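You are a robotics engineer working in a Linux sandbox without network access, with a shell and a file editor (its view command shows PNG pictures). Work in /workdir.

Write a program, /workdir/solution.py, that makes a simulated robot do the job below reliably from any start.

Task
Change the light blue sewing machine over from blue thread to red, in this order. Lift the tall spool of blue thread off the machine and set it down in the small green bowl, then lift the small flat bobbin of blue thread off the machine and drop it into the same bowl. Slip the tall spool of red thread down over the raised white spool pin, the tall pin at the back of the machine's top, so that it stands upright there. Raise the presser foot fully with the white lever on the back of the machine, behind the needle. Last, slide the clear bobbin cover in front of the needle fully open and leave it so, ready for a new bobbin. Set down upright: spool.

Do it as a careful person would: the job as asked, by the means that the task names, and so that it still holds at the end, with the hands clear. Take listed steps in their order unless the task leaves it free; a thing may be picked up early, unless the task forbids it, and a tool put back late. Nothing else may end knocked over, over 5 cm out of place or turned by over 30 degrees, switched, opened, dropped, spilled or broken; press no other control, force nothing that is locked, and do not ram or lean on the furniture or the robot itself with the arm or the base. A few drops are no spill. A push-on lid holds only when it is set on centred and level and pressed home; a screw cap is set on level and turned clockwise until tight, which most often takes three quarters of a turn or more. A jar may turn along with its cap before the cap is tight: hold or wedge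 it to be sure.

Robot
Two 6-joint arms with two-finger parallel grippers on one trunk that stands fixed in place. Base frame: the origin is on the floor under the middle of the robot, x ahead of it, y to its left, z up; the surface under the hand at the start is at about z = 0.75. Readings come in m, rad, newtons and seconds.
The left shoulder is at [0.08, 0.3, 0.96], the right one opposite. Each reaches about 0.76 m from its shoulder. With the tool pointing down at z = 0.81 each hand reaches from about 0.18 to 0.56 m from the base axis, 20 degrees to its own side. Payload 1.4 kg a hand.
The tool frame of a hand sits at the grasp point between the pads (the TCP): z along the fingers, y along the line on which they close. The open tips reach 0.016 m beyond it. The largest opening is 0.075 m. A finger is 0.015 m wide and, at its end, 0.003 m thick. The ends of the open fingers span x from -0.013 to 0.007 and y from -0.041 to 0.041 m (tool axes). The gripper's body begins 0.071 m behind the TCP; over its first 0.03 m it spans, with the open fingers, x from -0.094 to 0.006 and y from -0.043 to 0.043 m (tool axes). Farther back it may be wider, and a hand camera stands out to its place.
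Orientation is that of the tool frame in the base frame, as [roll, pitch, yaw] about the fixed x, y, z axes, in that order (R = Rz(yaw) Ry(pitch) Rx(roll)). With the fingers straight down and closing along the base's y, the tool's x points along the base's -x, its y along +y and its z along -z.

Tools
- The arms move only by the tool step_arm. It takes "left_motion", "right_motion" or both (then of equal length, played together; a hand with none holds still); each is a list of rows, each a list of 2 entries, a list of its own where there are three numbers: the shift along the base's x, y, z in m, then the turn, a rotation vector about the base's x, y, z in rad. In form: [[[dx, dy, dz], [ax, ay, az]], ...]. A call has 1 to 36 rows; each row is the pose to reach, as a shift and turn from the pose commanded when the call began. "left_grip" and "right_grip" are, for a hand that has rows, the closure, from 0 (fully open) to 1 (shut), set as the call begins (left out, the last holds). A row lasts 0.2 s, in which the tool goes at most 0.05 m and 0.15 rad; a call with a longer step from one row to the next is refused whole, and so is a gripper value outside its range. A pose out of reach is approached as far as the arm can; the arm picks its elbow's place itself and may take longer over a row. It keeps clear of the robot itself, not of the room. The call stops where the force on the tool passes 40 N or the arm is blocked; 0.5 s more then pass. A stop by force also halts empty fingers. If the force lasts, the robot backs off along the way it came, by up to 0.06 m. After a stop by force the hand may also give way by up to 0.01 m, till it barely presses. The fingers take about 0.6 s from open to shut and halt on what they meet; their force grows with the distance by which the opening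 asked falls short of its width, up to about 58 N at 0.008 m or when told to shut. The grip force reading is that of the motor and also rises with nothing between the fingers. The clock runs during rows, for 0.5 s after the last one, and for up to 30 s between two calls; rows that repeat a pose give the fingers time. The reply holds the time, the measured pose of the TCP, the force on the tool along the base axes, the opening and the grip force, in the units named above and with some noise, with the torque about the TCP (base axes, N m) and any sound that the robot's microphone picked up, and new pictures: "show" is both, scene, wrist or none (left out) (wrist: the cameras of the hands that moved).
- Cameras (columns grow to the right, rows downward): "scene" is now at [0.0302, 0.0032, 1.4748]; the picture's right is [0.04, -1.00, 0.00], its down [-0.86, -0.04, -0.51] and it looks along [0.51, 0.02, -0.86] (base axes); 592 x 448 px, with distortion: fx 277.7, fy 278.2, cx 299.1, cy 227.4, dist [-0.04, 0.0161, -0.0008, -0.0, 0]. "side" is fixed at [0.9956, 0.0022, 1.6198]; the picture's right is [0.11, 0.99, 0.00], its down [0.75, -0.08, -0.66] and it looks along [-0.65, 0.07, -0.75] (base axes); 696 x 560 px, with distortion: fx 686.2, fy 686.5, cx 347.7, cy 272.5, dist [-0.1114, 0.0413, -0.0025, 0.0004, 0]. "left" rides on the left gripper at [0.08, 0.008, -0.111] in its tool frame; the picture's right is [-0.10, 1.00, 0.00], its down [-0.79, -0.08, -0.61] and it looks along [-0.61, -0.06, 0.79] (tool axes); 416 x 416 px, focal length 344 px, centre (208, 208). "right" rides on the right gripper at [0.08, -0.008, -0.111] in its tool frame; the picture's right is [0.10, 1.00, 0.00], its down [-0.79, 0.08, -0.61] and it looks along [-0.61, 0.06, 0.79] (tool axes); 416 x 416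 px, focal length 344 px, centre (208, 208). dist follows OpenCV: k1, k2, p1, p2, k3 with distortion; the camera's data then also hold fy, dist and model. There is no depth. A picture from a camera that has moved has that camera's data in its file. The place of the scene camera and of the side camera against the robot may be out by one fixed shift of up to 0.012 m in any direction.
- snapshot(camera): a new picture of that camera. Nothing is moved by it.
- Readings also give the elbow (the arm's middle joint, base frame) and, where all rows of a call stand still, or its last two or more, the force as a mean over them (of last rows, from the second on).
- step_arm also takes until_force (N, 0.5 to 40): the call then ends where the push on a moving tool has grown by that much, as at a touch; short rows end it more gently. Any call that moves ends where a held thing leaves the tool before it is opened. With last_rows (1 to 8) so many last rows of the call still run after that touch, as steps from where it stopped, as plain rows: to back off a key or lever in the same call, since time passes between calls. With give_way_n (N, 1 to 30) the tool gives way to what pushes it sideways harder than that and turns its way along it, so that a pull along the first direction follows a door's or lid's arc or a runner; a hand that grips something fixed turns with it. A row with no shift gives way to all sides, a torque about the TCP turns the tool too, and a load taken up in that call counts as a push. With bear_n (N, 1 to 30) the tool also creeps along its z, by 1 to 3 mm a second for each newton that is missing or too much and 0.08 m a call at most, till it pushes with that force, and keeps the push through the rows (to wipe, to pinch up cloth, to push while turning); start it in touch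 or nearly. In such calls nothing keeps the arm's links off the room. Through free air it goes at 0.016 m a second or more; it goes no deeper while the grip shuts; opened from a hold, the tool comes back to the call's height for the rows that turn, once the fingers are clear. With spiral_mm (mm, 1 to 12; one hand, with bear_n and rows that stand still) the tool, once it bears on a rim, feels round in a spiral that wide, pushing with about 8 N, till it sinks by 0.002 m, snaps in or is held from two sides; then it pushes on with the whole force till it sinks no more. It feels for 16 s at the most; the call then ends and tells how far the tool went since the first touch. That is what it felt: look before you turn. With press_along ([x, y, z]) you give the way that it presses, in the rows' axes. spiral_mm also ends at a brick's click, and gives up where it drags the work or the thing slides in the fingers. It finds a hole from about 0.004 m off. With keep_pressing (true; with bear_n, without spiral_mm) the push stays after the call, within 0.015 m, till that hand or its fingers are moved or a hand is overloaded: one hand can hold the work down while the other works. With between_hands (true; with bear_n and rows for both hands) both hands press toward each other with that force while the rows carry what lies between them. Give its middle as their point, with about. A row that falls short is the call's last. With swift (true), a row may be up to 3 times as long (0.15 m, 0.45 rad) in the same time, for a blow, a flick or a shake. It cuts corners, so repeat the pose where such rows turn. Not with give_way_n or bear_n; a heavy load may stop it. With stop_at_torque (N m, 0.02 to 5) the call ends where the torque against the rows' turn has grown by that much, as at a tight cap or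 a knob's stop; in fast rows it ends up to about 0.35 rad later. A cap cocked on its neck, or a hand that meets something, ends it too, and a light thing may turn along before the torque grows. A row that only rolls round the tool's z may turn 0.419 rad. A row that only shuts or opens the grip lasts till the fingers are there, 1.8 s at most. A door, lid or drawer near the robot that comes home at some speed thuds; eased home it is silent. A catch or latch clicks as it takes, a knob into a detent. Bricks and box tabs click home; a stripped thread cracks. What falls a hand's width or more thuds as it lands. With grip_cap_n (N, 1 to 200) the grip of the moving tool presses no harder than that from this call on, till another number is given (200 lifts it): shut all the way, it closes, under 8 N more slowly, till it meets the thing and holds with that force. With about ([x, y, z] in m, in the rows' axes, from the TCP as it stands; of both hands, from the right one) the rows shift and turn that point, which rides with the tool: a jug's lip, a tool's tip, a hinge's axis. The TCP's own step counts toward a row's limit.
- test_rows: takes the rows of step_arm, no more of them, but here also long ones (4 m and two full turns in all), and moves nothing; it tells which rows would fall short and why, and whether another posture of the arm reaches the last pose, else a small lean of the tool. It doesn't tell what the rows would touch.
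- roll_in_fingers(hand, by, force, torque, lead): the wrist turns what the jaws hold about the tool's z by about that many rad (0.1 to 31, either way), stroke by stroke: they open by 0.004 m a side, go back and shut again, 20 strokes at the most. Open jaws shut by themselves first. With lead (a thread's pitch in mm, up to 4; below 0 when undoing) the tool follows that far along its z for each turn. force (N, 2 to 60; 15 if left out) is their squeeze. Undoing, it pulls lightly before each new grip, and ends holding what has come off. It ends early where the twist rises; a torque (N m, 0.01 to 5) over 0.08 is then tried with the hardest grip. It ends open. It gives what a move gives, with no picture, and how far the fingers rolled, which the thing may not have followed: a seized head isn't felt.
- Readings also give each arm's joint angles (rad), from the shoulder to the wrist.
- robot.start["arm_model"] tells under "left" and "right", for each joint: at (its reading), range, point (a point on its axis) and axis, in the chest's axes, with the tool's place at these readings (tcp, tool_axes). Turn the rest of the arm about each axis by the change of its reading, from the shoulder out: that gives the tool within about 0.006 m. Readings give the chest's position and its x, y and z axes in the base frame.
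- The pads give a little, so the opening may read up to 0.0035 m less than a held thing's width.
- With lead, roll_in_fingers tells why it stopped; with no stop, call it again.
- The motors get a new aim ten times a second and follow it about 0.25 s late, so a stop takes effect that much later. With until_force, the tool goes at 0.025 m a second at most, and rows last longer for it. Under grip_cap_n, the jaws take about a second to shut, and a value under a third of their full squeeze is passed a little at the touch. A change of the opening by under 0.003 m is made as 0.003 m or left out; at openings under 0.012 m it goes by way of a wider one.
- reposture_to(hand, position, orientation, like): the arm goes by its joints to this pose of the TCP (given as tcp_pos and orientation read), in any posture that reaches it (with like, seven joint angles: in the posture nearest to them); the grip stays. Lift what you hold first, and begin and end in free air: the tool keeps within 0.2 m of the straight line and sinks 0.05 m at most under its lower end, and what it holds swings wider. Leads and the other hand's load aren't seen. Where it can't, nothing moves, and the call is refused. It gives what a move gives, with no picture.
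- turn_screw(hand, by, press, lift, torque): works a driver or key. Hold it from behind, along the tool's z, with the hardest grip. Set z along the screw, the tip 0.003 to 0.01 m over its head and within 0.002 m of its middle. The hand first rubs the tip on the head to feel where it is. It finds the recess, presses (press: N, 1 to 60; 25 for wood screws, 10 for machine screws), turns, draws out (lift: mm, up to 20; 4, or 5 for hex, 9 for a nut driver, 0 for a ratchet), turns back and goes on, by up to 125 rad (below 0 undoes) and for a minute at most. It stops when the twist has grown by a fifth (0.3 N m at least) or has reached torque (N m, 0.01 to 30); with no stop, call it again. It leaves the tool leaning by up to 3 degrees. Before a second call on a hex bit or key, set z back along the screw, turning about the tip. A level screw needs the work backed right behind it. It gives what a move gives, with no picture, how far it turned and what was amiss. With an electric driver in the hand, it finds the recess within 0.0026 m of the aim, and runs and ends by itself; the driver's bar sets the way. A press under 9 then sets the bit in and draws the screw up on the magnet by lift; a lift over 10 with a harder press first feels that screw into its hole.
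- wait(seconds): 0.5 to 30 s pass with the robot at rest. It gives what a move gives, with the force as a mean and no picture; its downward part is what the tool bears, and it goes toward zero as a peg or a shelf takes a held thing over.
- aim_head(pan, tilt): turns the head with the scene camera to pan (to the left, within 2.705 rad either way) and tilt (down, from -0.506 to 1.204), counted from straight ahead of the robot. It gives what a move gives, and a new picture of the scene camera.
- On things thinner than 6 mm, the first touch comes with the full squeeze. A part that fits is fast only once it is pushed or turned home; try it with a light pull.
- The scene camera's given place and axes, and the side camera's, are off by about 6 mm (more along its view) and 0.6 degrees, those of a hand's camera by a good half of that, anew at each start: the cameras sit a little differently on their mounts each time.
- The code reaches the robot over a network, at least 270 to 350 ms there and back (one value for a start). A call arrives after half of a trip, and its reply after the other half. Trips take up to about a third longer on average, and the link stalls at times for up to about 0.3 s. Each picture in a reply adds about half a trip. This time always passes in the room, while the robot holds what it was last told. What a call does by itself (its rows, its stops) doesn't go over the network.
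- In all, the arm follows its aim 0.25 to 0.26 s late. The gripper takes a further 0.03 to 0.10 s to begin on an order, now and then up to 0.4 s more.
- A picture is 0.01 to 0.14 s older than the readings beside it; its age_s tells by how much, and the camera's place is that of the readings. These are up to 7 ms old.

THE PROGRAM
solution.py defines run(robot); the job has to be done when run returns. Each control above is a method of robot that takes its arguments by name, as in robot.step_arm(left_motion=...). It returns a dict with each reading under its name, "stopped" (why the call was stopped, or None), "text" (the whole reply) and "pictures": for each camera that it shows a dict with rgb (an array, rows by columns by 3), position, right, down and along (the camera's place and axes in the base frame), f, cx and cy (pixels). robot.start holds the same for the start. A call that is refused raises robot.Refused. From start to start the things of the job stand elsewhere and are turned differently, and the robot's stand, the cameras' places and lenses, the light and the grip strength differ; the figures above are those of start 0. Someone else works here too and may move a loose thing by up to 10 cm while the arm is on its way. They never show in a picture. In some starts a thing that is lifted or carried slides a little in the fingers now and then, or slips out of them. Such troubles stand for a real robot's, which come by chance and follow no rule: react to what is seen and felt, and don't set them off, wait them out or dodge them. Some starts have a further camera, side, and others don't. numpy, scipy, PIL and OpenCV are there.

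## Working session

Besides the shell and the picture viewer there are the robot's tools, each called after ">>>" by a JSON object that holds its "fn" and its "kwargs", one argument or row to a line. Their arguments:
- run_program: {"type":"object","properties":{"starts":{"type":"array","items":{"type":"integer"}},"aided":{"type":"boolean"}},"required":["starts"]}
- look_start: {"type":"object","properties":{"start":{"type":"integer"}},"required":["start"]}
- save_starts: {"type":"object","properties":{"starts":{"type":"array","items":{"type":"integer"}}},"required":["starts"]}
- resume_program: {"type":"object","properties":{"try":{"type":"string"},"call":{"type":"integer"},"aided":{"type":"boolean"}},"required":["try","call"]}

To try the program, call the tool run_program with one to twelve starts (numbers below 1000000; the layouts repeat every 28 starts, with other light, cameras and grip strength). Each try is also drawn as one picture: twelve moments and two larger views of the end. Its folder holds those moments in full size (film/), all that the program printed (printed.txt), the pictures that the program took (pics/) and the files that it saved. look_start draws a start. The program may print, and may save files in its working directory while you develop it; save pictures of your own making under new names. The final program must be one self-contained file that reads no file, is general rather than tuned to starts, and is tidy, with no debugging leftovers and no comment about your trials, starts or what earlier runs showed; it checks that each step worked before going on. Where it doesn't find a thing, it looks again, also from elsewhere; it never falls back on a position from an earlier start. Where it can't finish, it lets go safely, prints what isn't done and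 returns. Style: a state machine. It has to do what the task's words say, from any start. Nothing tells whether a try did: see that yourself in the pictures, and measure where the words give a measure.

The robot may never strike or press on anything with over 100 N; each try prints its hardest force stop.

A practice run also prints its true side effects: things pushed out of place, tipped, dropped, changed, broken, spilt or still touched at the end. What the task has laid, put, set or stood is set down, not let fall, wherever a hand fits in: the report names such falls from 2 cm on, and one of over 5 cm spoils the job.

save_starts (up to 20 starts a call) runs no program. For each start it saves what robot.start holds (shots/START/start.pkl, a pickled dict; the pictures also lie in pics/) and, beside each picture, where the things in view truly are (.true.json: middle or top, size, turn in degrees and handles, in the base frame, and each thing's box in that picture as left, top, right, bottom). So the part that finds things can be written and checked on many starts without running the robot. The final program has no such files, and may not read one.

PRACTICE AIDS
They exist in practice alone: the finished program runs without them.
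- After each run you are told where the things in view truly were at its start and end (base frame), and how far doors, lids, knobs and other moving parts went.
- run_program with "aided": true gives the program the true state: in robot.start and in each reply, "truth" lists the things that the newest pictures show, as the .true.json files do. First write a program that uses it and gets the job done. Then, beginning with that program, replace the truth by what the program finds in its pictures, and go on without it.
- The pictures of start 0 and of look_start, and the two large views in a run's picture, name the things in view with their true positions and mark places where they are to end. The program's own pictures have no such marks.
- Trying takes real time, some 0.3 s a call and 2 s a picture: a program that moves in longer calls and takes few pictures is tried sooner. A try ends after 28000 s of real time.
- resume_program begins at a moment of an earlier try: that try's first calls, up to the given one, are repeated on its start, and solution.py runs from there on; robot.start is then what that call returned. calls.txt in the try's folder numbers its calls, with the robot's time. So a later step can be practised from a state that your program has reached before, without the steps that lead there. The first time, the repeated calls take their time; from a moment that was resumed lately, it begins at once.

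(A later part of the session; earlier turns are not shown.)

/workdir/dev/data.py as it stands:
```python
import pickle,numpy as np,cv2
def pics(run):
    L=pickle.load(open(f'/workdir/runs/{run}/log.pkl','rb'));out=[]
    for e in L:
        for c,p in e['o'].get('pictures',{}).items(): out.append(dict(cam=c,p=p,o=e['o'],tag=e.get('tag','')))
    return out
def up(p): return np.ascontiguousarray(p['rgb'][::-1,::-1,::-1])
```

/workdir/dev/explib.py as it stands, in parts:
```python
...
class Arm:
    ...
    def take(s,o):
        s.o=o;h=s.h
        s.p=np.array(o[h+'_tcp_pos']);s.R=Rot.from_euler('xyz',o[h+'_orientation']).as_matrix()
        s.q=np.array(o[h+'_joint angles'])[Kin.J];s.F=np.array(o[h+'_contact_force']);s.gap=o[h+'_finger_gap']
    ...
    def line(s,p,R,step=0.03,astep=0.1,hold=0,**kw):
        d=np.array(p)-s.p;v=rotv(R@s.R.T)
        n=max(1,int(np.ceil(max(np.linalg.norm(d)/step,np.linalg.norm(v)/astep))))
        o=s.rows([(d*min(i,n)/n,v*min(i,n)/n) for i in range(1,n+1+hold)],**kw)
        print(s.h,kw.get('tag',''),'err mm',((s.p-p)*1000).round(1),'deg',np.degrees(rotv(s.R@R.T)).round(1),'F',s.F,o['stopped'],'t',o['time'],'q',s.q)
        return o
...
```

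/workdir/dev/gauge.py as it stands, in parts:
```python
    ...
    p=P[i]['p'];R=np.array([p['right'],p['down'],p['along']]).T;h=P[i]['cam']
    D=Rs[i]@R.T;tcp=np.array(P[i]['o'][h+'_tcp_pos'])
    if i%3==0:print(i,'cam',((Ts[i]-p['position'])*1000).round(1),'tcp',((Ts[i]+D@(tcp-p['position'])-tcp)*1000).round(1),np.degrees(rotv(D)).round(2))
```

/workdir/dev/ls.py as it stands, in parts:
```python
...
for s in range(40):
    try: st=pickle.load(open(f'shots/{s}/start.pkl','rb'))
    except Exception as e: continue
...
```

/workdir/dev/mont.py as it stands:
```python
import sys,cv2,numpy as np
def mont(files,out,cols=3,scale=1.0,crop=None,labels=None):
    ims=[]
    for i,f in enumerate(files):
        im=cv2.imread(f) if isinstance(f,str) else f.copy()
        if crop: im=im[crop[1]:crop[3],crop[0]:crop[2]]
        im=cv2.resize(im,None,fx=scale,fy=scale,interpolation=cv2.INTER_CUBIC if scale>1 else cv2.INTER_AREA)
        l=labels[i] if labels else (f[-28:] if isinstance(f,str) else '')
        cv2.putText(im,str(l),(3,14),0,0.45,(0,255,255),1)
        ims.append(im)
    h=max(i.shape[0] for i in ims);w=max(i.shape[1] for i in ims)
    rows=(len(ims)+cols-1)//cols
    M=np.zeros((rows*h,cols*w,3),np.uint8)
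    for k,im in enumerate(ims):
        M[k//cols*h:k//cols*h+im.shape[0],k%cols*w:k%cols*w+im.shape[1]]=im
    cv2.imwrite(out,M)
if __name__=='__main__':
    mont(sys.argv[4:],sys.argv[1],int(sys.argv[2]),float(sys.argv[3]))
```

View /tmp/m.png

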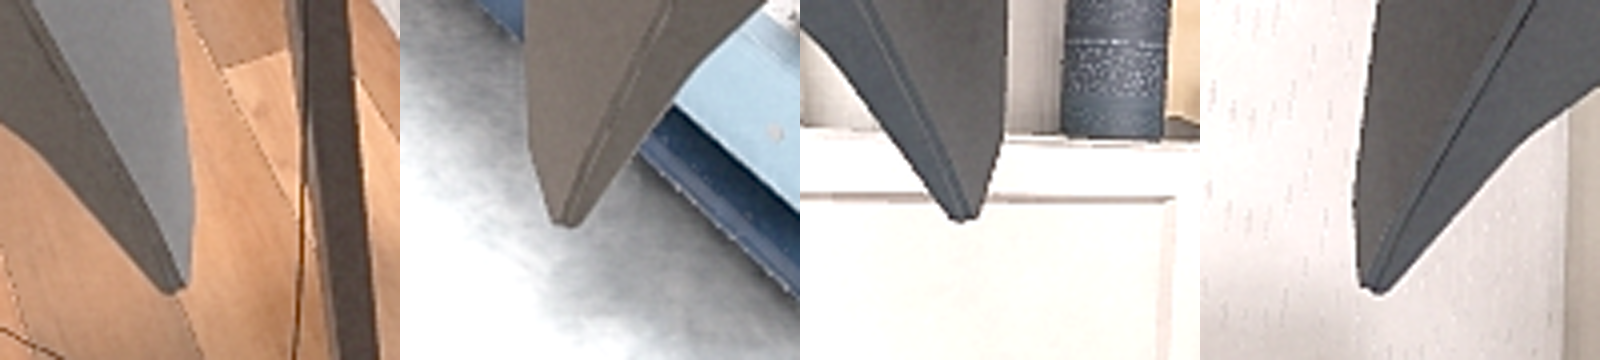

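```bash
cd /workdir; mkdir -p src; cat > src/a_geom.py <<'E'
import cv2
import numpy as np
from scipy.spatial.transform import Rotation

MM = 0.001
UP = np.array([0.0, 0.0, 1.0])


# ---------------------------------------------------------------- geometry
# A pose is a 4x4 matrix. A twist is (shift, turn), taken about the origin of the frame it is given in.

def unit(v):
    v = np.asarray(v, float)
    return v / np.maximum(np.linalg.norm(v, axis=-1, keepdims=True), 1e-12)


def dot(a, b):
    return np.sum(a * b, axis=-1)


def rotm(v):
    return cv2.Rodrigues(np.asarray(v, float))[0]


def rotv(R):
    return Rotation.from_matrix(R).as_rotvec()


def pose(position=(0, 0, 0), R=None):
    T = np.eye(4)
    T[:3, 3] = position
    if R is not None:
        T[:3, :3] = R
    return T


def inv(T):
    return pose(-T[:3, :3].T @ T[:3, 3], T[:3, :3].T)


def apply(T, points):
    return np.asarray(points, float) @ T[:3, :3].T + T[:3, 3]


def twist_pose(d):
    return pose(d[:3], rotm(d[3:]))


def pose_twist(T):
    return np.r_[T[:3, 3], rotv(T[:3, :3])]


def adjoint(T):
    """Takes twists given in the frame T to the frame that T is given in."""
    A = np.zeros((6, 6))
    A[:3, :3] = A[3:, 3:] = T[:3, :3]
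    A[:3, 3:] = np.cross(T[:3, 3], T[:3, :3].T).T
    return A


def nearest_rotation(M):
    u, _, vt = np.linalg.svd(M)
    return u @ vt


def heading_vector(degrees):
    return np.array([np.cos(np.radians(degrees)), np.sin(np.radians(degrees)), 0.0])


def heading_of(v):
    return np.degrees(np.arctan2(v[1], v[0]))


def hand_pose(position, heading, pitch, roll=0.0):
    """Tool pose with the fingers pointing along `heading` and `pitch` degrees below level."""
    z = heading_vector(heading) * np.cos(np.radians(pitch)) - UP * np.sin(np.radians(pitch))
    y = heading_vector(heading + 90)
    return pose(position, np.c_[np.cross(y, z), y, z] @ rotm(UP * np.radians(roll)))


def shifted(T, shift):
    return pose(T[:3, 3] + shift, T[:3, :3])


def spread(shift, turn):
    """Covariance of a twist from standard deviations in mm and degrees."""
    return np.diag(np.r_[np.ones(3) * shift * MM, np.radians(np.ones(3) * turn)] ** 2 + 1e-14)


E
cat > src/b_shapes.py <<'E'
# ---------------------------------------------------------------- shapes
# Things are found by their edges. Each edge names the colour mix that rises when one leaves the thing across it.

LIGHTER, DARKER, LESS_BLUE, BLUER, LESS_RED, REDDER, LESS_GREEN, WARMER = range(8)
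COLOUR_MIX = np.array([[.35, .45, .2], [-.35, -.45, -.2], [1, 0, -1], [-1, 0, 1], [-1, 1, 0], [1, -1, 0],
                       [.8, -1.3, .5], [1, .3, -.6]], np.float32)


class Shape:
    """Edge samples of a rigid thing, given in mm in its own frame."""

    def __init__(self):
        self.parts = []

    def _add(self, name, mix, painted, centre, tangent, face1, face2, radius):
        centre = np.atleast_2d(centre) * MM
        vectors = [np.broadcast_to(unit(v), centre.shape) for v in (tangent, face1, face2)]
        numbers = [np.broadcast_to(v, len(centre)) for v in (radius * MM, mix, painted, name)]
        self.parts.append([centre] + vectors + numbers)

    def ridge(self, name, mix, centre, tangent, face1, face2, radius=0.0):
        """A rounded edge between two faces; it shows where it lies on the outline."""
        self._add(name, mix, False, centre, tangent, face1, face2, radius)

    def mark(self, name, mix, centre, outward, face):
        """A change of colour on a face; it shows where the face does."""
        self._add(name, mix, True, centre, np.cross(face, outward), face, outward, 0.0)

    def rod(self, name, mix, start, end, radius, step=1.0):
        """The two sides of a round bar."""
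        axis = unit(np.subtract(end, start))
        a = unit(np.cross(axis, [0.6, 0.64, 0.48]))
        faces = [a, np.cross(axis, a), -a, -np.cross(axis, a), a]
        for face1, face2 in zip(faces, faces[1:]):
            self.ridge(name, mix, along(start, end, step), axis, face1, face2, radius)

    def rim(self, name, mix, centre, face, radius):
        """The round end of a bar."""
        out = fan(face, radius)
        self.ridge(name, mix, centre + radius * out, np.cross(face, out), face, out)

    def disc(self, name, mix, centre, face, radius):
        out = fan(face, radius)
        self.mark(name, mix, centre + radius * out, out, face)

    def band(self, name, mix, centre, outward, radius):
        """A change of colour round a bar."""
        out = fan(outward, radius)
        self.mark(name, mix, centre + radius * out, outward, out)

    def panel(self, name, mix, corners, face, step=1.5):
        corners = np.array(corners, float)
        for a, b in zip(corners, np.roll(corners, -1, 0)):
            self.mark(name, mix, along(a, b, step), (a + b) / 2 - corners.mean(0), face)

    def slab(self, name, mix, profile, front, back, radius):
        """A profile in x and z, drawn out from y = front(points) to y = back, with its edges rounded."""
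        points, normals, corners = rounded_outline(profile)
        tangents = np.cross(normals, [0, 1, 0])
        for y, side in ((front(points), -1), (back, 1)):
            centre = points - radius * normals
            centre[:, 1] = y - side * radius
            self.ridge(name, mix, centre, tangents, normals, [0, side, 0], radius)
        for centre, face1, face2, bend in corners:
            ends = [centre + [0, y, 0] for y in (front(centre[None])[0] + radius, back - radius)]
            self.ridge(name, mix, along(*ends, 2.0), [0, 1, 0], face1, face2, bend)

    def done(self):
        (self.centre, self.tangent, self.face1, self.face2,
         self.radius, self.mix, self.painted, self.name) = map(np.concatenate, zip(*self.parts))
        return self

    def outline(self, eye):
        """Every sample's place and outward direction as seen from `eye`, and whether it shows."""
        to_eye = unit(eye - self.centre)
        distance = np.linalg.norm(eye - self.centre, axis=1)
        lean = self.radius / distance
        seen1, seen2 = dot(self.face1, to_eye) - lean, dot(self.face2, to_eye) - lean
        out = unit(np.cross(self.tangent, to_eye))
        out *= np.where(dot(out, self.face1 + self.face2) < 0, -1, 1)[:, None]
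        points = self.centre + self.radius[:, None] * (out + lean[:, None] * to_eye)
        out = np.where(self.painted[:, None], self.face2, out)
        shows = np.where(self.painted, seen1 > 0.2, seen1 * seen2 < 0)
        return points, out, shows

    def edges(self, eye):
        """Indices, places, outward directions and colour mixes of the samples that show."""
        points, out, shows = self.outline(eye)
        index = np.flatnonzero(shows)
        return index, points[index], out[index], self.mix[index]


def along(start, end, step):
    start, end = np.asarray(start, float), np.asarray(end, float)
    count = max(1, int(np.linalg.norm(end - start) / step + 0.37))
    return start + np.outer((np.arange(count) + 0.5) / count, end - start)


def fan(axis, radius):
    """Directions all round an axis, about a millimetre apart at this radius."""
    a = unit(np.cross(axis, [0.6, 0.64, 0.48]))
    turn = np.linspace(0, 2 * np.pi, int(np.clip(6.1 * radius, 16, 120)), endpoint=False)
    return np.outer(np.cos(turn), a) + np.outer(np.sin(turn), np.cross(unit(axis), a))


def rounded_outline(profile):
    """Samples of an anticlockwise polygon of (x, z, corner radius): points, normals and the convex corners."""
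    vertices = np.array([[x, 0, z] for x, z, _ in profile], float)
    ways = unit(np.roll(vertices, -1, 0) - vertices)
    faces = np.cross([0, 1, 0], ways)
    arcs, corners = [], []
    for i, (_, _, bend) in enumerate(profile):
        side = np.sign(faces[i] @ ways[i - 1])
        centre = vertices[i] - side * bend * (faces[i - 1] + faces[i]) / (1 + faces[i - 1] @ faces[i])
        normals = unit(along(faces[i - 1], faces[i], 1.7 / bend))
        arcs.append((centre + side * bend * faces[i - 1], centre + side * bend * normals, normals,
                     centre + side * bend * faces[i]))
        if side > 0:
            corners.append((centre, faces[i - 1], faces[i], bend))
    points, normals = [], []
    for i, (_, arc, arc_normals, end) in enumerate(arcs):
        straight = along(end, arcs[(i + 1) % len(arcs)][0], 2.0)
        points += [arc, straight]
        normals += [arc_normals, np.tile(faces[i], (len(straight), 1))]
    return np.concatenate(points), np.concatenate(normals), corners


E
cat > dev/machine_param.py <<'E'
P0=dict(top=235.,xr=54.,xr0=54.,xl=-196.,xl2=-198.5,zl2=160.,xl3=-188.,hb=127.,hx=-111.,hx2=-111.,tz=162.5,px=-32.,bed=66.5,ax=-213.,ab=27.,ax2=-107.,
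 r_tr=12.,r_tl=12.,r_l2=60.,r_l3=12.,r_h=9.,r_t=16.,r_p=18.,r_p2=18.,r_ab=14.,half=48.5,r=4.,ch_z=168.,ch_k=0.4,
 bx0=-208.,bx1=59.,bz0=3.,bz1=40.,bz2=11.,bxs=-107.,bhalf=54.5,br=2.5,
 s1x=-174.,s2x=-63.,s3x=37.,sz=200.,s4x=16.5,s4z=89.5,s5x=-164.,s5z=45.5,sr=2.75,lx0=-10.,lx1=40.,lz0=118.5,lz1=140.5,ly=18.7,
 ox0=-154.,ox1=-144.5,oz0=139.,oz1=161.5,nx0=-42.,nx1=47.5,nz0=186.,nz1=208.,ny=-78.7,dx=-76.,dz=197.,dr=26.,dy=-91.,wx=-148.,wy=-54.,wz=64.,wr=12.5,jz=40.)
class MachineP(Shape):
    def __init__(s,P):
        super().__init__();g=type('g',(),P);c=-30.
        body=[(g.xr0,30,3),(g.xr,g.top,g.r_tr),(g.xl,g.top,g.r_tl),(g.xl2,g.zl2,g.r_l2),(g.xl3,g.hb,g.r_l3),(g.hx,g.hb,g.r_h),(g.hx2,g.tz,g.r_t),(g.px,g.tz,g.r_p),(g.px,g.bed,g.r_p2),(g.ax,g.bed,4),(g.ax,g.ab,g.r_ab),(g.ax2,g.ab,1),(g.ax2,30,1)]
        base=[(g.bx1,g.bz0,2.5),(g.bx1,g.bz1,3),(g.bxs,g.bz1,3),(g.bxs,g.bz2,1),(g.bx0,g.bz2,3),(g.bx0,g.bz0,2.5)]
        front=lambda p:c-g.half+np.where((p[:,0]<-90)&(p[:,2]>100),np.maximum(g.ch_z-p[:,2],0)*g.ch_k,0)
        s.slab('body',LESS_BLUE,body,front,c+g.half,g.r)
        s.slab('base',WARMER,base,lambda p:np.full(len(p),c-g.bhalf),c+g.bhalf,g.br)
        B=np.array([0,1.,0]);yb=c+g.half
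        for side in(-1,1): s.mark('joint',LIGHTER,along((-102,c+side*g.half,g.jz),(50,c+side*g.half,g.jz),2),UP,side*B)
        for x,z in((g.s1x,g.sz),(g.s2x,g.sz),(g.s3x,g.sz),(g.s4x,g.s4z),(g.s5x,g.s5z)): s.disc('screw',BLUER,(x,yb,z),B,g.sr)
        rect=lambda x0,x1,z0,z1,y:[(x0,y,z0),(x1,y,z0),(x1,y,z1),(x0,y,z1)]
        s.panel('label',BLUER,rect(g.lx0,g.lx1,g.lz0,g.lz1,g.ly),B)
        s.panel('slot',LIGHTER,rect(g.ox0,g.ox1,g.oz0,g.oz1,yb),B)
        s.panel('plate',LIGHTER,rect(g.nx0,g.nx1,g.nz0,g.nz1,g.ny),-B)
        s.rim('dial',BLUER,(g.dx,g.dy,g.dz),-B,g.dr);s.rim('dial',BLUER,(g.dx,c-g.half-1,g.dz),B,g.dr)
        s.disc('well',LIGHTER,(g.wx,g.wy,g.wz),UP,g.wr)
        s.done()
        s.plan=np.zeros((320,300),np.uint8)
        for k,pr in((1,body),(2,base)):
            cv2.fillPoly(s.plan,[np.round(rounded_outline(pr)[0][:,[2,0]]+[0,230]).astype(np.int32)],k)
        s.front=front;s.g=g
    def solid(s,X):
        p=X.reshape(-1,3)/MM
        k=s.plan[np.clip(np.rint(p[:,0]+230).astype(int),0,319),np.clip(np.rint(p[:,2]).astype(int),0,299)]
        ok=np.where(k==1,(p[:,1]>s.front(p))&(p[:,1]<-30+s.g.half),np.abs(p[:,1]+30)<s.g.bhalf)
        k=k*ok
        k[(np.hypot(p[:,0]+76,p[:,2]-197)<25)&(p[:,1]>-90)&(p[:,1]<-79)]=3
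        return k.reshape(X.shape[:-1])
    def edges(s,eye):
        index,points,out,mix=super().edges(eye)
        to_eye=unit(eye-points)[:,None]
        steps=np.arange(6,280,6)[None,:,None]*MM
        paint=s.painted[index]
        start=(points+1.5*MM*np.where(paint[:,None],s.face1[index],out))[:,None]
        hidden=s.solid(start+steps*to_eye).any(1)|(s.solid(start)[:,0]>0)&(s.name[index]!='dial')
        behind=s.solid(start-steps*to_eye)
        behind=behind[np.arange(len(index)),(behind>0).argmax(1)]*~paint
        name=s.name[index]
        mix=np.where((name=='body')&(behind==2),DARKER,mix)
        keep=~hidden&~((name=='body')&(behind%2==1))&~((name=='base')&((behind>0)|(points[:,2]<5*MM)))
        return index[keep],points[keep],out[keep],mix[keep]
E
cat > src/d_view.py <<'E'
# ---------------------------------------------------------------- pictures and edge fitting

class View:
    """A picture with its lens. `camera` is its pose as the robot reports it."""

    def __init__(self, picture):
        self.rgb = np.asarray(picture['rgb'], np.float32)
        self.height, self.width = self.rgb.shape[:2]
        self.focal = np.array([picture['f'], picture.get('fy', picture['f'])])
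        self.centre = np.array([picture['cx'], picture['cy']]) - 0.5
        self.dist = np.array(picture.get('dist', np.zeros(5)), float)
        axes = np.array([picture['right'], picture['down'], picture['along']]).T
        self.camera = pose(picture['position'], nearest_rotation(axes))
        self.clear = np.zeros((self.height, self.width), np.uint8)
        self.clear[3:-3, 3:-3] = 1
        self._slopes = {}

    def project(self, points):
        xy = points[..., :2] / np.maximum(points[..., 2:], 0.005)
        if self.dist.any():
            k1, k2, p1, p2, k3 = self.dist
            x, y = xy[..., :1], xy[..., 1:]
            r2 = np.minimum(x * x + y * y, 4.0)
            xy = xy * (1 + r2 * (k1 + r2 * (k2 + r2 * k3))) + np.concatenate(
                [2 * p1 * x * y + p2 * (r2 + 2 * x * x), p1 * (r2 + 2 * y * y) + 2 * p2 * x * y], -1)
        return xy * self.focal + self.centre

    def rays(self, pixels):
        xy = (np.asarray(pixels, float).reshape(-1, 1, 2) - self.centre) / self.focal
        xy = cv2.undistortPoints(xy, np.eye(3), self.dist)[:, 0]
        return np.c_[xy, np.ones(len(xy))]

    def hide(self, points, margin):
        """Leave the convex hull of these points (camera frame) out of all fits."""
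        hull = cv2.convexHull(np.clip(np.rint(self.project(points)), -5000, 5000).astype(np.int32))
        cv2.fillConvexPoly(self.clear, hull, 0)
        cv2.polylines(self.clear, [hull], True, 0, 2 * margin + 1)

    def is_clear(self, pixels):
        u = np.clip(np.rint(pixels[..., 0]).astype(int), 0, self.width - 1)
        v = np.clip(np.rint(pixels[..., 1]).astype(int), 0, self.height - 1)
        return self.clear[v, u] > 0

    def colours(self, pixels):
        grid = np.asarray(pixels, np.float32).reshape(len(pixels), -1, 2)
        found = cv2.remap(self.rgb, grid, None, cv2.INTER_LINEAR, borderMode=cv2.BORDER_REPLICATE)
        return found.reshape(np.shape(pixels)[:-1] + (3,))

    def slopes(self, blur):
        """Per colour mix and pixel the direction of the edge there, of length 0 (none) to 1 (strong)."""
        if blur not in self._slopes:
            smooth = cv2.GaussianBlur(self.rgb, (0, 0), blur)
            level = smooth.max(2)[None, :, :, None] + 60
            slope = np.stack([np.moveaxis(np.gradient(smooth, axis=a) @ COLOUR_MIX.T, 2, 0) for a in (1, 0)], -1)
            slope *= 2.5 * blur / level
            self._slopes[blur] = slope / (np.linalg.norm(slope, axis=-1, keepdims=True) + 0.09)
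        return self._slopes[blur]


class Fit:
    """The pose of a shape in a camera's frame, found from a guess with the covariance of a twist in the shape's frame."""

    def __init__(self, view, shape, guess, covariance, search=True):
        self.view, self.shape, self.guess, self.pose = view, shape, guess, guess
        self.covariance = covariance
        self.information = np.zeros((6, 6))
        self.seen = self.found = self.names = ()
        if search:
            self._search()
        for reach in (4.0, 3.0, 2.0, 2.0):
            self._refine(reach)

    @property
    def count(self):
        return int(np.sum(self.found))

    @property
    def share(self):
        return self.count / max(len(self.found), 1)

    def share_of(self, *names):
        chosen = np.isin(self.names, names)
        return float(np.mean(self.found[chosen])) if chosen.any() else 0.0

    def _samples(self, spacing):
        """The edge samples that show, about `spacing` pixels apart: pixels, normals and how they follow a twist."""
        index, points, out, mix = self.shape.edges(inv(self.pose)[:3, 3])
        at = lambda p: self.view.project(apply(self.pose, p))
        pixels = at(points)
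        cell = np.c_[np.floor(pixels / spacing), mix]
        keep = np.unique(cell, axis=0, return_index=True)[1]
        keep = keep[apply(self.pose, points[keep])[:, 2] > 0.02]
        index, points, out, mix, pixels = index[keep], points[keep], out[keep], mix[keep], pixels[keep]
        by_shift = np.stack([(at(points + 1e-5 * e) - pixels) / 1e-5 for e in np.eye(3)], -1)
        normals = unit(np.einsum('nij,nj->ni', by_shift, self.shape.tangent[index])[:, ::-1] * [1, -1])
        normals *= np.sign(np.einsum('ni,nij,nj->n', normals, by_shift, out))[:, None]
        by_twist = np.concatenate([by_shift, np.cross(points[:, None], by_shift)], -1)
        return index, points, pixels, normals, mix, by_twist

    def _search(self):
        """Annealed random search for the pose whose edges agree best with the picture."""
        _, points, pixels, normals, mix, by_twist = self._samples(5.0)
        near = np.all((pixels > -60) & (pixels < [self.view.width + 60, self.view.height + 60]), 1)
        if near.sum() < 8:
            return
        random = np.random.default_rng(0)
        pick = random.permutation(np.flatnonzero(near))[:260]
        points, normals, mix, by_twist = points[pick], normals[pick], mix[pick], by_twist[pick]
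        root = np.linalg.cholesky(self.covariance)
        motion = np.einsum('ni,nij->nj', normals, by_twist) @ root
        squares, modes = np.linalg.eigh(motion.T @ motion / len(pick))
        sway = np.sqrt(np.maximum(squares, 1e-9))
        blurs = [b for b in (6.0, 3.0) if b < sway.max() / 1.5] + [1.5, 1.5]
        trials = random.normal(size=(int(np.clip(np.prod(1 + 2.5 * sway / blurs[0]) * 12, 500, 12000)), 6)) * 1.3
        trials[0] = 0
        for blur in blurs[:1] + blurs:
            twists = trials @ (root @ modes).T
            turned = np.einsum('kij,nj->kni', self.guess[:3, :3] @ Rotation.from_rotvec(twists[:, 3:]).as_matrix(), points)
            at = self.view.project(turned + apply(self.guess, twists[:, :3])[:, None])
            u = np.clip(np.rint(at[..., 0]).astype(int), 0, self.view.width - 1)
            v = np.clip(np.rint(at[..., 1]).astype(int), 0, self.view.height - 1)
            slope = self.view.slopes(blur)[mix, v, u]
            agree = dot(slope, normals) - 0.7 * np.abs(slope[..., 0] * normals[:, 1] - slope[..., 1] * normals[:, 0])
            score = np.where(self.view.clear[v, u], np.maximum(agree, 0), 0.15).sum(1) - 0.4 * dot(trials, trials)
            best = trials[np.argsort(-score)[:16]]
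            jitter = np.minimum(0.5 * blur / sway, 0.7) * random.normal(size=(50, 16, 6)) * random.random((50, 16, 1))
            trials = np.r_[best, (best + jitter).reshape(-1, 6)]
        self.pose = self.guess @ twist_pose(root @ modes @ best[0])

    def _refine(self, reach):
        """Measure each edge across its line, within `reach` pixels, and fit the pose to the measurements."""
        index, _, pixels, normals, mix, by_twist = self._samples(3.0)
        keep = self.view.is_clear(pixels + 2 * normals) & self.view.is_clear(pixels - 2 * normals)
        index, pixels, normals, mix, by_twist = index[keep], pixels[keep], normals[keep], mix[keep], by_twist[keep]
        self.names, self.found = self.shape.name[index], np.zeros(len(index), bool)
        if len(index) < 6:
            return
        across = np.arange(-reach - 2.5, reach + 2.51, 0.5)
        grid = (pixels[:, None, None] + across[None, :, None, None] * normals[:, None, None]
                + np.array([-1.0, 0, 1])[None, None, :, None] * (normals[:, ::-1] * [1, -1])[:, None, None])
        colours = self.view.colours(grid).mean(2)
        profile = np.einsum('nsc,nc->ns', colours, COLOUR_MIX[mix]) / (colours.max((1, 2))[:, None] + 60)
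        kernel = np.array([-.15, -.3, -.35, -.2, 0, .2, .35, .3, .15])
        rise = np.lib.stride_tricks.sliding_window_view(profile, 9, 1) @ kernel
        left, middle, right = rise[:, :-2], rise[:, 1:-1], rise[:, 2:]
        places = across[5:-5]
        peaks = np.where((middle >= left) & (middle > right), middle, 0)
        k = (peaks * np.exp(-0.5 * (places / reach) ** 2)).argmax(1)
        n = np.arange(len(k))
        bend = np.minimum(left[n, k] - 2 * middle[n, k] + right[n, k], -1e-9)
        offset = places[k] + 0.25 * np.clip((left[n, k] - right[n, k]) / bend, -1, 1)
        strength = np.clip((peaks[n, k] - 0.025) / 0.06, 0, 1)
        J = np.einsum('ni,nij->nj', normals, by_twist)
        prior = np.linalg.inv(self.covariance)
        so_far, step = pose_twist(inv(self.guess) @ self.pose), np.zeros(6)
        for _ in range(5):
            error = offset - J @ step
            weight = strength / (1 + (error / (0.3 * reach)) ** 2) ** 2 / 0.8 ** 2
            self.information = J.T @ (J * weight[:, None])
            step = np.linalg.solve(self.information + prior, J.T @ (weight * offset) - prior @ so_far)
        self.pose = self.pose @ twist_pose(step)
        self.found = (strength > 0.15) & (np.abs(offset - J @ step) < 1.2)
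        self.pull = prior @ (so_far + step)
        self.seen = index, pixels, normals, offset, weight, J


E
cat > dev/lib.py <<'E'
import sys,glob,pickle;sys.path.insert(0,'/workdir/dev')
for f in sorted(glob.glob('/workdir/src/*.py')):
    exec(compile(open(f).read(),f,'exec'))
from mont import mont
from data import pics
def draw(fit,s=2,flip=True,im=None):
    v=fit.view
    if im is None: im=cv2.resize(np.clip(v.rgb[...,::-1],0,255).astype(np.uint8),None,fx=s,fy=s,interpolation=cv2.INTER_CUBIC)
    if len(fit.seen):
        for p,ok in zip(fit.seen[1],fit.found):
            cv2.circle(im,tuple(np.rint(((p+.5)*s-.5)*4).astype(int)),3,(0,255,0) if ok else (0,0,255),-1,cv2.LINE_AA,2)
    return np.ascontiguousarray(im[::-1,::-1]) if flip else im
E
cat > dev/fitfinger.py <<'E'
from lib import *
# mean finger silhouette in the tool frame
import matplotlib
E
python3 - <<'E'
import sys;sys.path.insert(0,'dev')
from lib import *
# back-project start pictures on the finger planes
out=[]
for h in('left','right'):
  row=[]
  for plane in('in+','in-','low'):
    acc=[]
    for s in range(40):
        st=pickle.load(open(f'shots/{s}/start.pkl','rb'));v=View(st['pictures'][h])
        T=inv(v.camera)@pose(st[h+'_tcp_pos'],Rotation.from_euler('xyz',st[h+'_orientation']).as_matrix())
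        if plane=='low':
            A,B=np.meshgrid(np.arange(-70,70,.25),np.arange(-80,30,.25));X=np.stack([A*0+6,A,B],-1)
        else:
            A,B=np.meshgrid(np.arange(-80,20,.25),np.arange(-80,30,.25));X=np.stack([A,A*0+(37.5 if plane=='in+' else -37.5),B],-1)
        acc.append(v.colours(v.project(apply(T,X*MM))))
    im=(np.clip(np.mean(acc,0)/160,0,1)**.7*255).astype(np.uint8)[...,::-1].copy()
    for a in range(-80,80,10):
        x=int((a-A[0,0])*4);cv2.line(im,(x,0),(x,999),(0,160,0),1);cv2.putText(im,str(a),(x+1,10),0,.35,(0,255,255),1)
        y=(a+80)*4;cv2.line(im,(0,y),(999,y),(0,160,0),1);cv2.putText(im,str(a),(0,y-1),0,.35,(0,255,255),1)
    row.append(im)
  out.append(np.hstack(row))
cv2.imwrite('/tmp/m.png',np.vstack(out))
E
```

```text
(no output)
```

View /tmp/m.png

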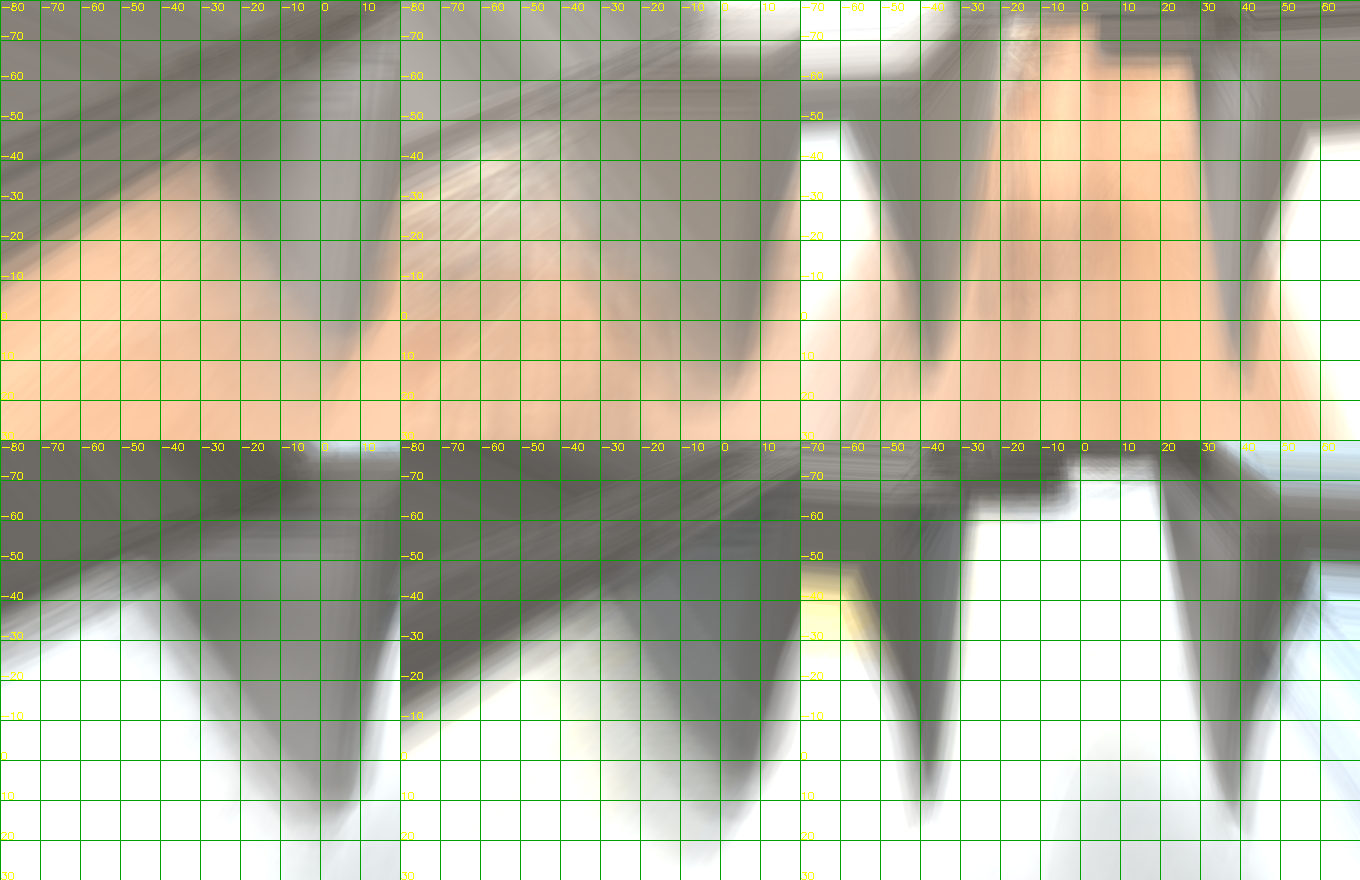

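```bash
cd /workdir; cat > dev/joint.py <<'E'
from lib import *
def param_step(make,P,fits,sig,free=None,verbose=True):
    keys=free or list(P);S=make(P);D=[make({**P,k:P[k]+1e-4}) for k in keys]
    H=np.zeros((len(keys),)*2);b=np.zeros(len(keys));ss=[]
    for f in fits:
        if not len(f.seen):continue
        index,pix,nrm,off,w,J=f.seen;eye=inv(f.pose)[:3,3]
        at=lambda s:f.view.project(apply(f.pose,s.outline(eye)[0][index]))
        p0=at(S);r=dot(pix+off[:,None]*nrm-p0,nrm)
        G=np.stack([dot(at(d)-p0,nrm)/1e-4 if len(d.centre)==len(S.centre) else 0*r for d in D],1)
        pr=np.linalg.inv(f.covariance);A=np.linalg.inv(J.T@(J*w[:,None])+pr);B=G.T@(J*w[:,None])
        bj=J.T@(w*r)-pr@pose_twist(inv(f.guess)@f.pose)
        H+=G.T@(G*w[:,None])-B@A@B.T;b+=G.T@(w*r)-B@A@bj;ss.append(r[f.found])
    pw=np.array([1/sig(k)**2 for k in keys]);d=np.linalg.solve(H+np.diag(pw),b)
    if verbose:print('rms',np.concatenate(ss).std().round(3),'share',np.mean([f.share for f in fits]).round(3))
    return {**P,**{k:round(P[k]+x,3) for k,x in zip(keys,d)}}
E
cat > dev/fitfinger.py <<'E'
from joint import *
P=dict(dx=-35.,cx=-13.,cz=2.,bx=-5.,az=15.,t=2.5,ey=8.,ez=-15.,fy=20.,ax=5.5,cy=0.)
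def make(P,gap=75):
    g=type('g',(),P);s=Shape()
    for side in(-1,1):
        ch=np.array([(g.dx,0,-38),(g.cx,g.cy,g.cz),(g.bx,0,g.az),(g.ax,0,g.az),(g.ax,g.t,g.az),(6,g.ey,g.ez),(6,g.fy,-45)])
        ch[:,1]=side*(ch[:,1]+gap/2)
        outs=[(-1,0,.5),(-1,0,.5),(0,-side,0),(0,0,1),(0,side,0),(0,side,0)]
        for a,b,o in zip(ch,ch[1:],outs):
            s._add('finger',LIGHTER,True,along(a,b,.7),b-a,(.6,0,-.8),o,0.)
    return s.done()
V=[]
for s in range(40):
    st=pickle.load(open(f'/workdir/shots/{s}/start.pkl','rb'))
    for h in('left','right'):
        v=View(st['pictures'][h]);T=inv(v.camera)@pose(st[h+'_tcp_pos'],Rotation.from_euler('xyz',st[h+'_orientation']).as_matrix())
        V.append([v,T,None])
cov=lambda T:adjoint(inv(T))@spread(2.5,.4)@adjoint(inv(T)).T
for it in range(8):
    S=make(P);F=[]
    for e in V:
        v,T,last=e
        f=Fit(v,S,T,cov(T));v._slopes={};F.append(f)
    P=param_step(make,P,F,lambda k:1.5);print(P)
d=np.array([pose_twist(f.pose@inv(f.guess)) for f in F])
for k in(0,1):print((d[k::2,:3]*1e3).mean(0).round(2),(d[k::2,:3]*1e3).std(0).round(2),np.degrees(d[k::2,3:]).mean(0).round(2),np.degrees(d[k::2,3:]).std(0).round(2))
print(np.round([f.share for f in F],2))
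mont([draw(f,3)[400:900,150:1100] for f in F[:4]],'/tmp/m.png',2,1,labels=['']*4)
E
time python3 dev/fitfinger.py
```

```text
rms 0.41 share 0.736
{'dx': np.float64(-40.34), 'cx': np.float64(-15.239), 'cz': np.float64(1.885), 'bx': np.float64(-4.634), 'az': np.float64(17.674), 't': np.float64(2.311), 'ey': np.float64(7.233), 'ez': np.float64(-12.717), 'fy': np.float64(20.643), 'ax': np.float64(5.131), 'cy': np.float64(-0.401)}
rms 0.329 share 0.809
{'dx': np.float64(-42.207), 'cx': np.float64(-16.576), 'cz': np.float64(0.359), 'bx': np.float64(-5.772), 'az': np.float64(16.263), 't': np.float64(1.746), 'ey': np.float64(6.635), 'ez': np.float64(-13.532), 'fy': np.float64(19.821), 'ax': np.float64(5.362), 'cy': np.float64(-0.625)}
rms 0.32 share 0.883
{'dx': np.float64(-43.176), 'cx': np.float64(-17.691), 'cz': np.float64(0.106), 'bx': np.float64(-6.587), 'az': np.float64(15.447), 't': np.float64(1.825), 'ey': np.float64(6.29), 'ez': np.float64(-14.474), 'fy': np.float64(19.086), 'ax': np.float64(4.868), 'cy': np.float64(-0.546)}
rms 0.273 share 0.919
{'dx': np.float64(-44.04), 'cx': np.float64(-18.33), 'cz': np.float64(-0.104), 'bx': np.float64(-7.229), 'az': np.float64(15.114), 't': np.float64(1.952), 'ey': np.float64(6.003), 'ez': np.float64(-15.214), 'fy': np.float64(18.49), 'ax': np.float64(4.284), 'cy': np.float64(-0.537)}
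rms 0.222 share 0.928
{'dx': np.float64(-44.675), 'cx': np.float64(-18.519), 'cz': np.float64(-0.269), 'bx': np.float64(-7.657), 'az': np.float64(14.976), 't': np.float64(2.058), 'ey': np.float64(5.783), 'ez': np.float64(-15.768), 'fy': np.float64(18.042), 'ax': np.float64(3.801), 'cy': np.float64(-0.586)}
rms 0.206 share 0.932
{'dx': np.float64(-44.943), 'cx': np.float64(-18.521), 'cz': np.float64(-0.32), 'bx': np.float64(-7.856), 'az': np.float64(14.892), 't': np.float64(2.183), 'ey': np.float64(5.681), 'ez': np.float64(-16.059), 'fy': np.float64(17.826), 'ax': np.float64(3.484), 'cy': np.float64(-0.615)}
rms 0.205 share 0.936
{'dx': np.float64(-45.029), 'cx': np.float64(-18.548), 'cz': np.float64(-0.291), 'bx': np.float64(-7.943), 'az': np.float64(14.845), 't': np.float64(2.325), 'ey': np.float64(5.641), 'ez': np.float64(-16.18), 'fy': np.float64(17.742), 'ax': np.float64(3.245), 'cy': np.float64(-0.612)}
rms 0.204 share 0.94
{'dx': np.float64(-45.056), 'cx': np.float64(-18.572), 'cz': np.float64(-0.244), 'bx': np.float64(-7.966), 'az': np.float64(14.833), 't': np.float64(2.42), 'ey': np.float64(5.627), 'ez': np.float64(-16.203), 'fy': np.float64(17.72), 'ax': np.float64(3.117), 'cy': np.float64(-0.601)}
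[-0.11 -2.53 -2.88] [2.06 1.96 3.98] [ 0.06  0.06 -0.21] [0.22 0.16 0.21]
[ 0.44 -3.01 -0.76] [2.16 1.97 3.94] [ 0.08 -0.18  0.25] [0.21 0.13 0.24]
[0.86 0.97 0.96 0.97 0.88 0.96 0.83 0.95 0.88 0.91 0.88 0.96 0.92 0.97
 0.97 0.95 0.9  0.96 0.83 0.96 0.97 0.97 0.91 0.97 0.98 0.97 0.96 0.97
 0.97 0.98 0.87 0.97 0.85 0.95 0.98 0.97 0.98 0.95 0.97 0.97 0.9  0.96
 0.89 0.97 0.96 0.96 0.97 0.96 0.98 0.98 0.87 0.97 0.82 0.96 0.97 0.97
 0.96 0.97 0.97 0.96 0.89 0.96 0.86 0.95 0.89 0.92 0.88 0.96 0.87 0.96
 0.97 0.96 0.97 0.96 0.9  0.98 0.98 0.96 0.88 0.95]
real	3m44.884s
user	3m24.124s
sys	0m18.709s
```

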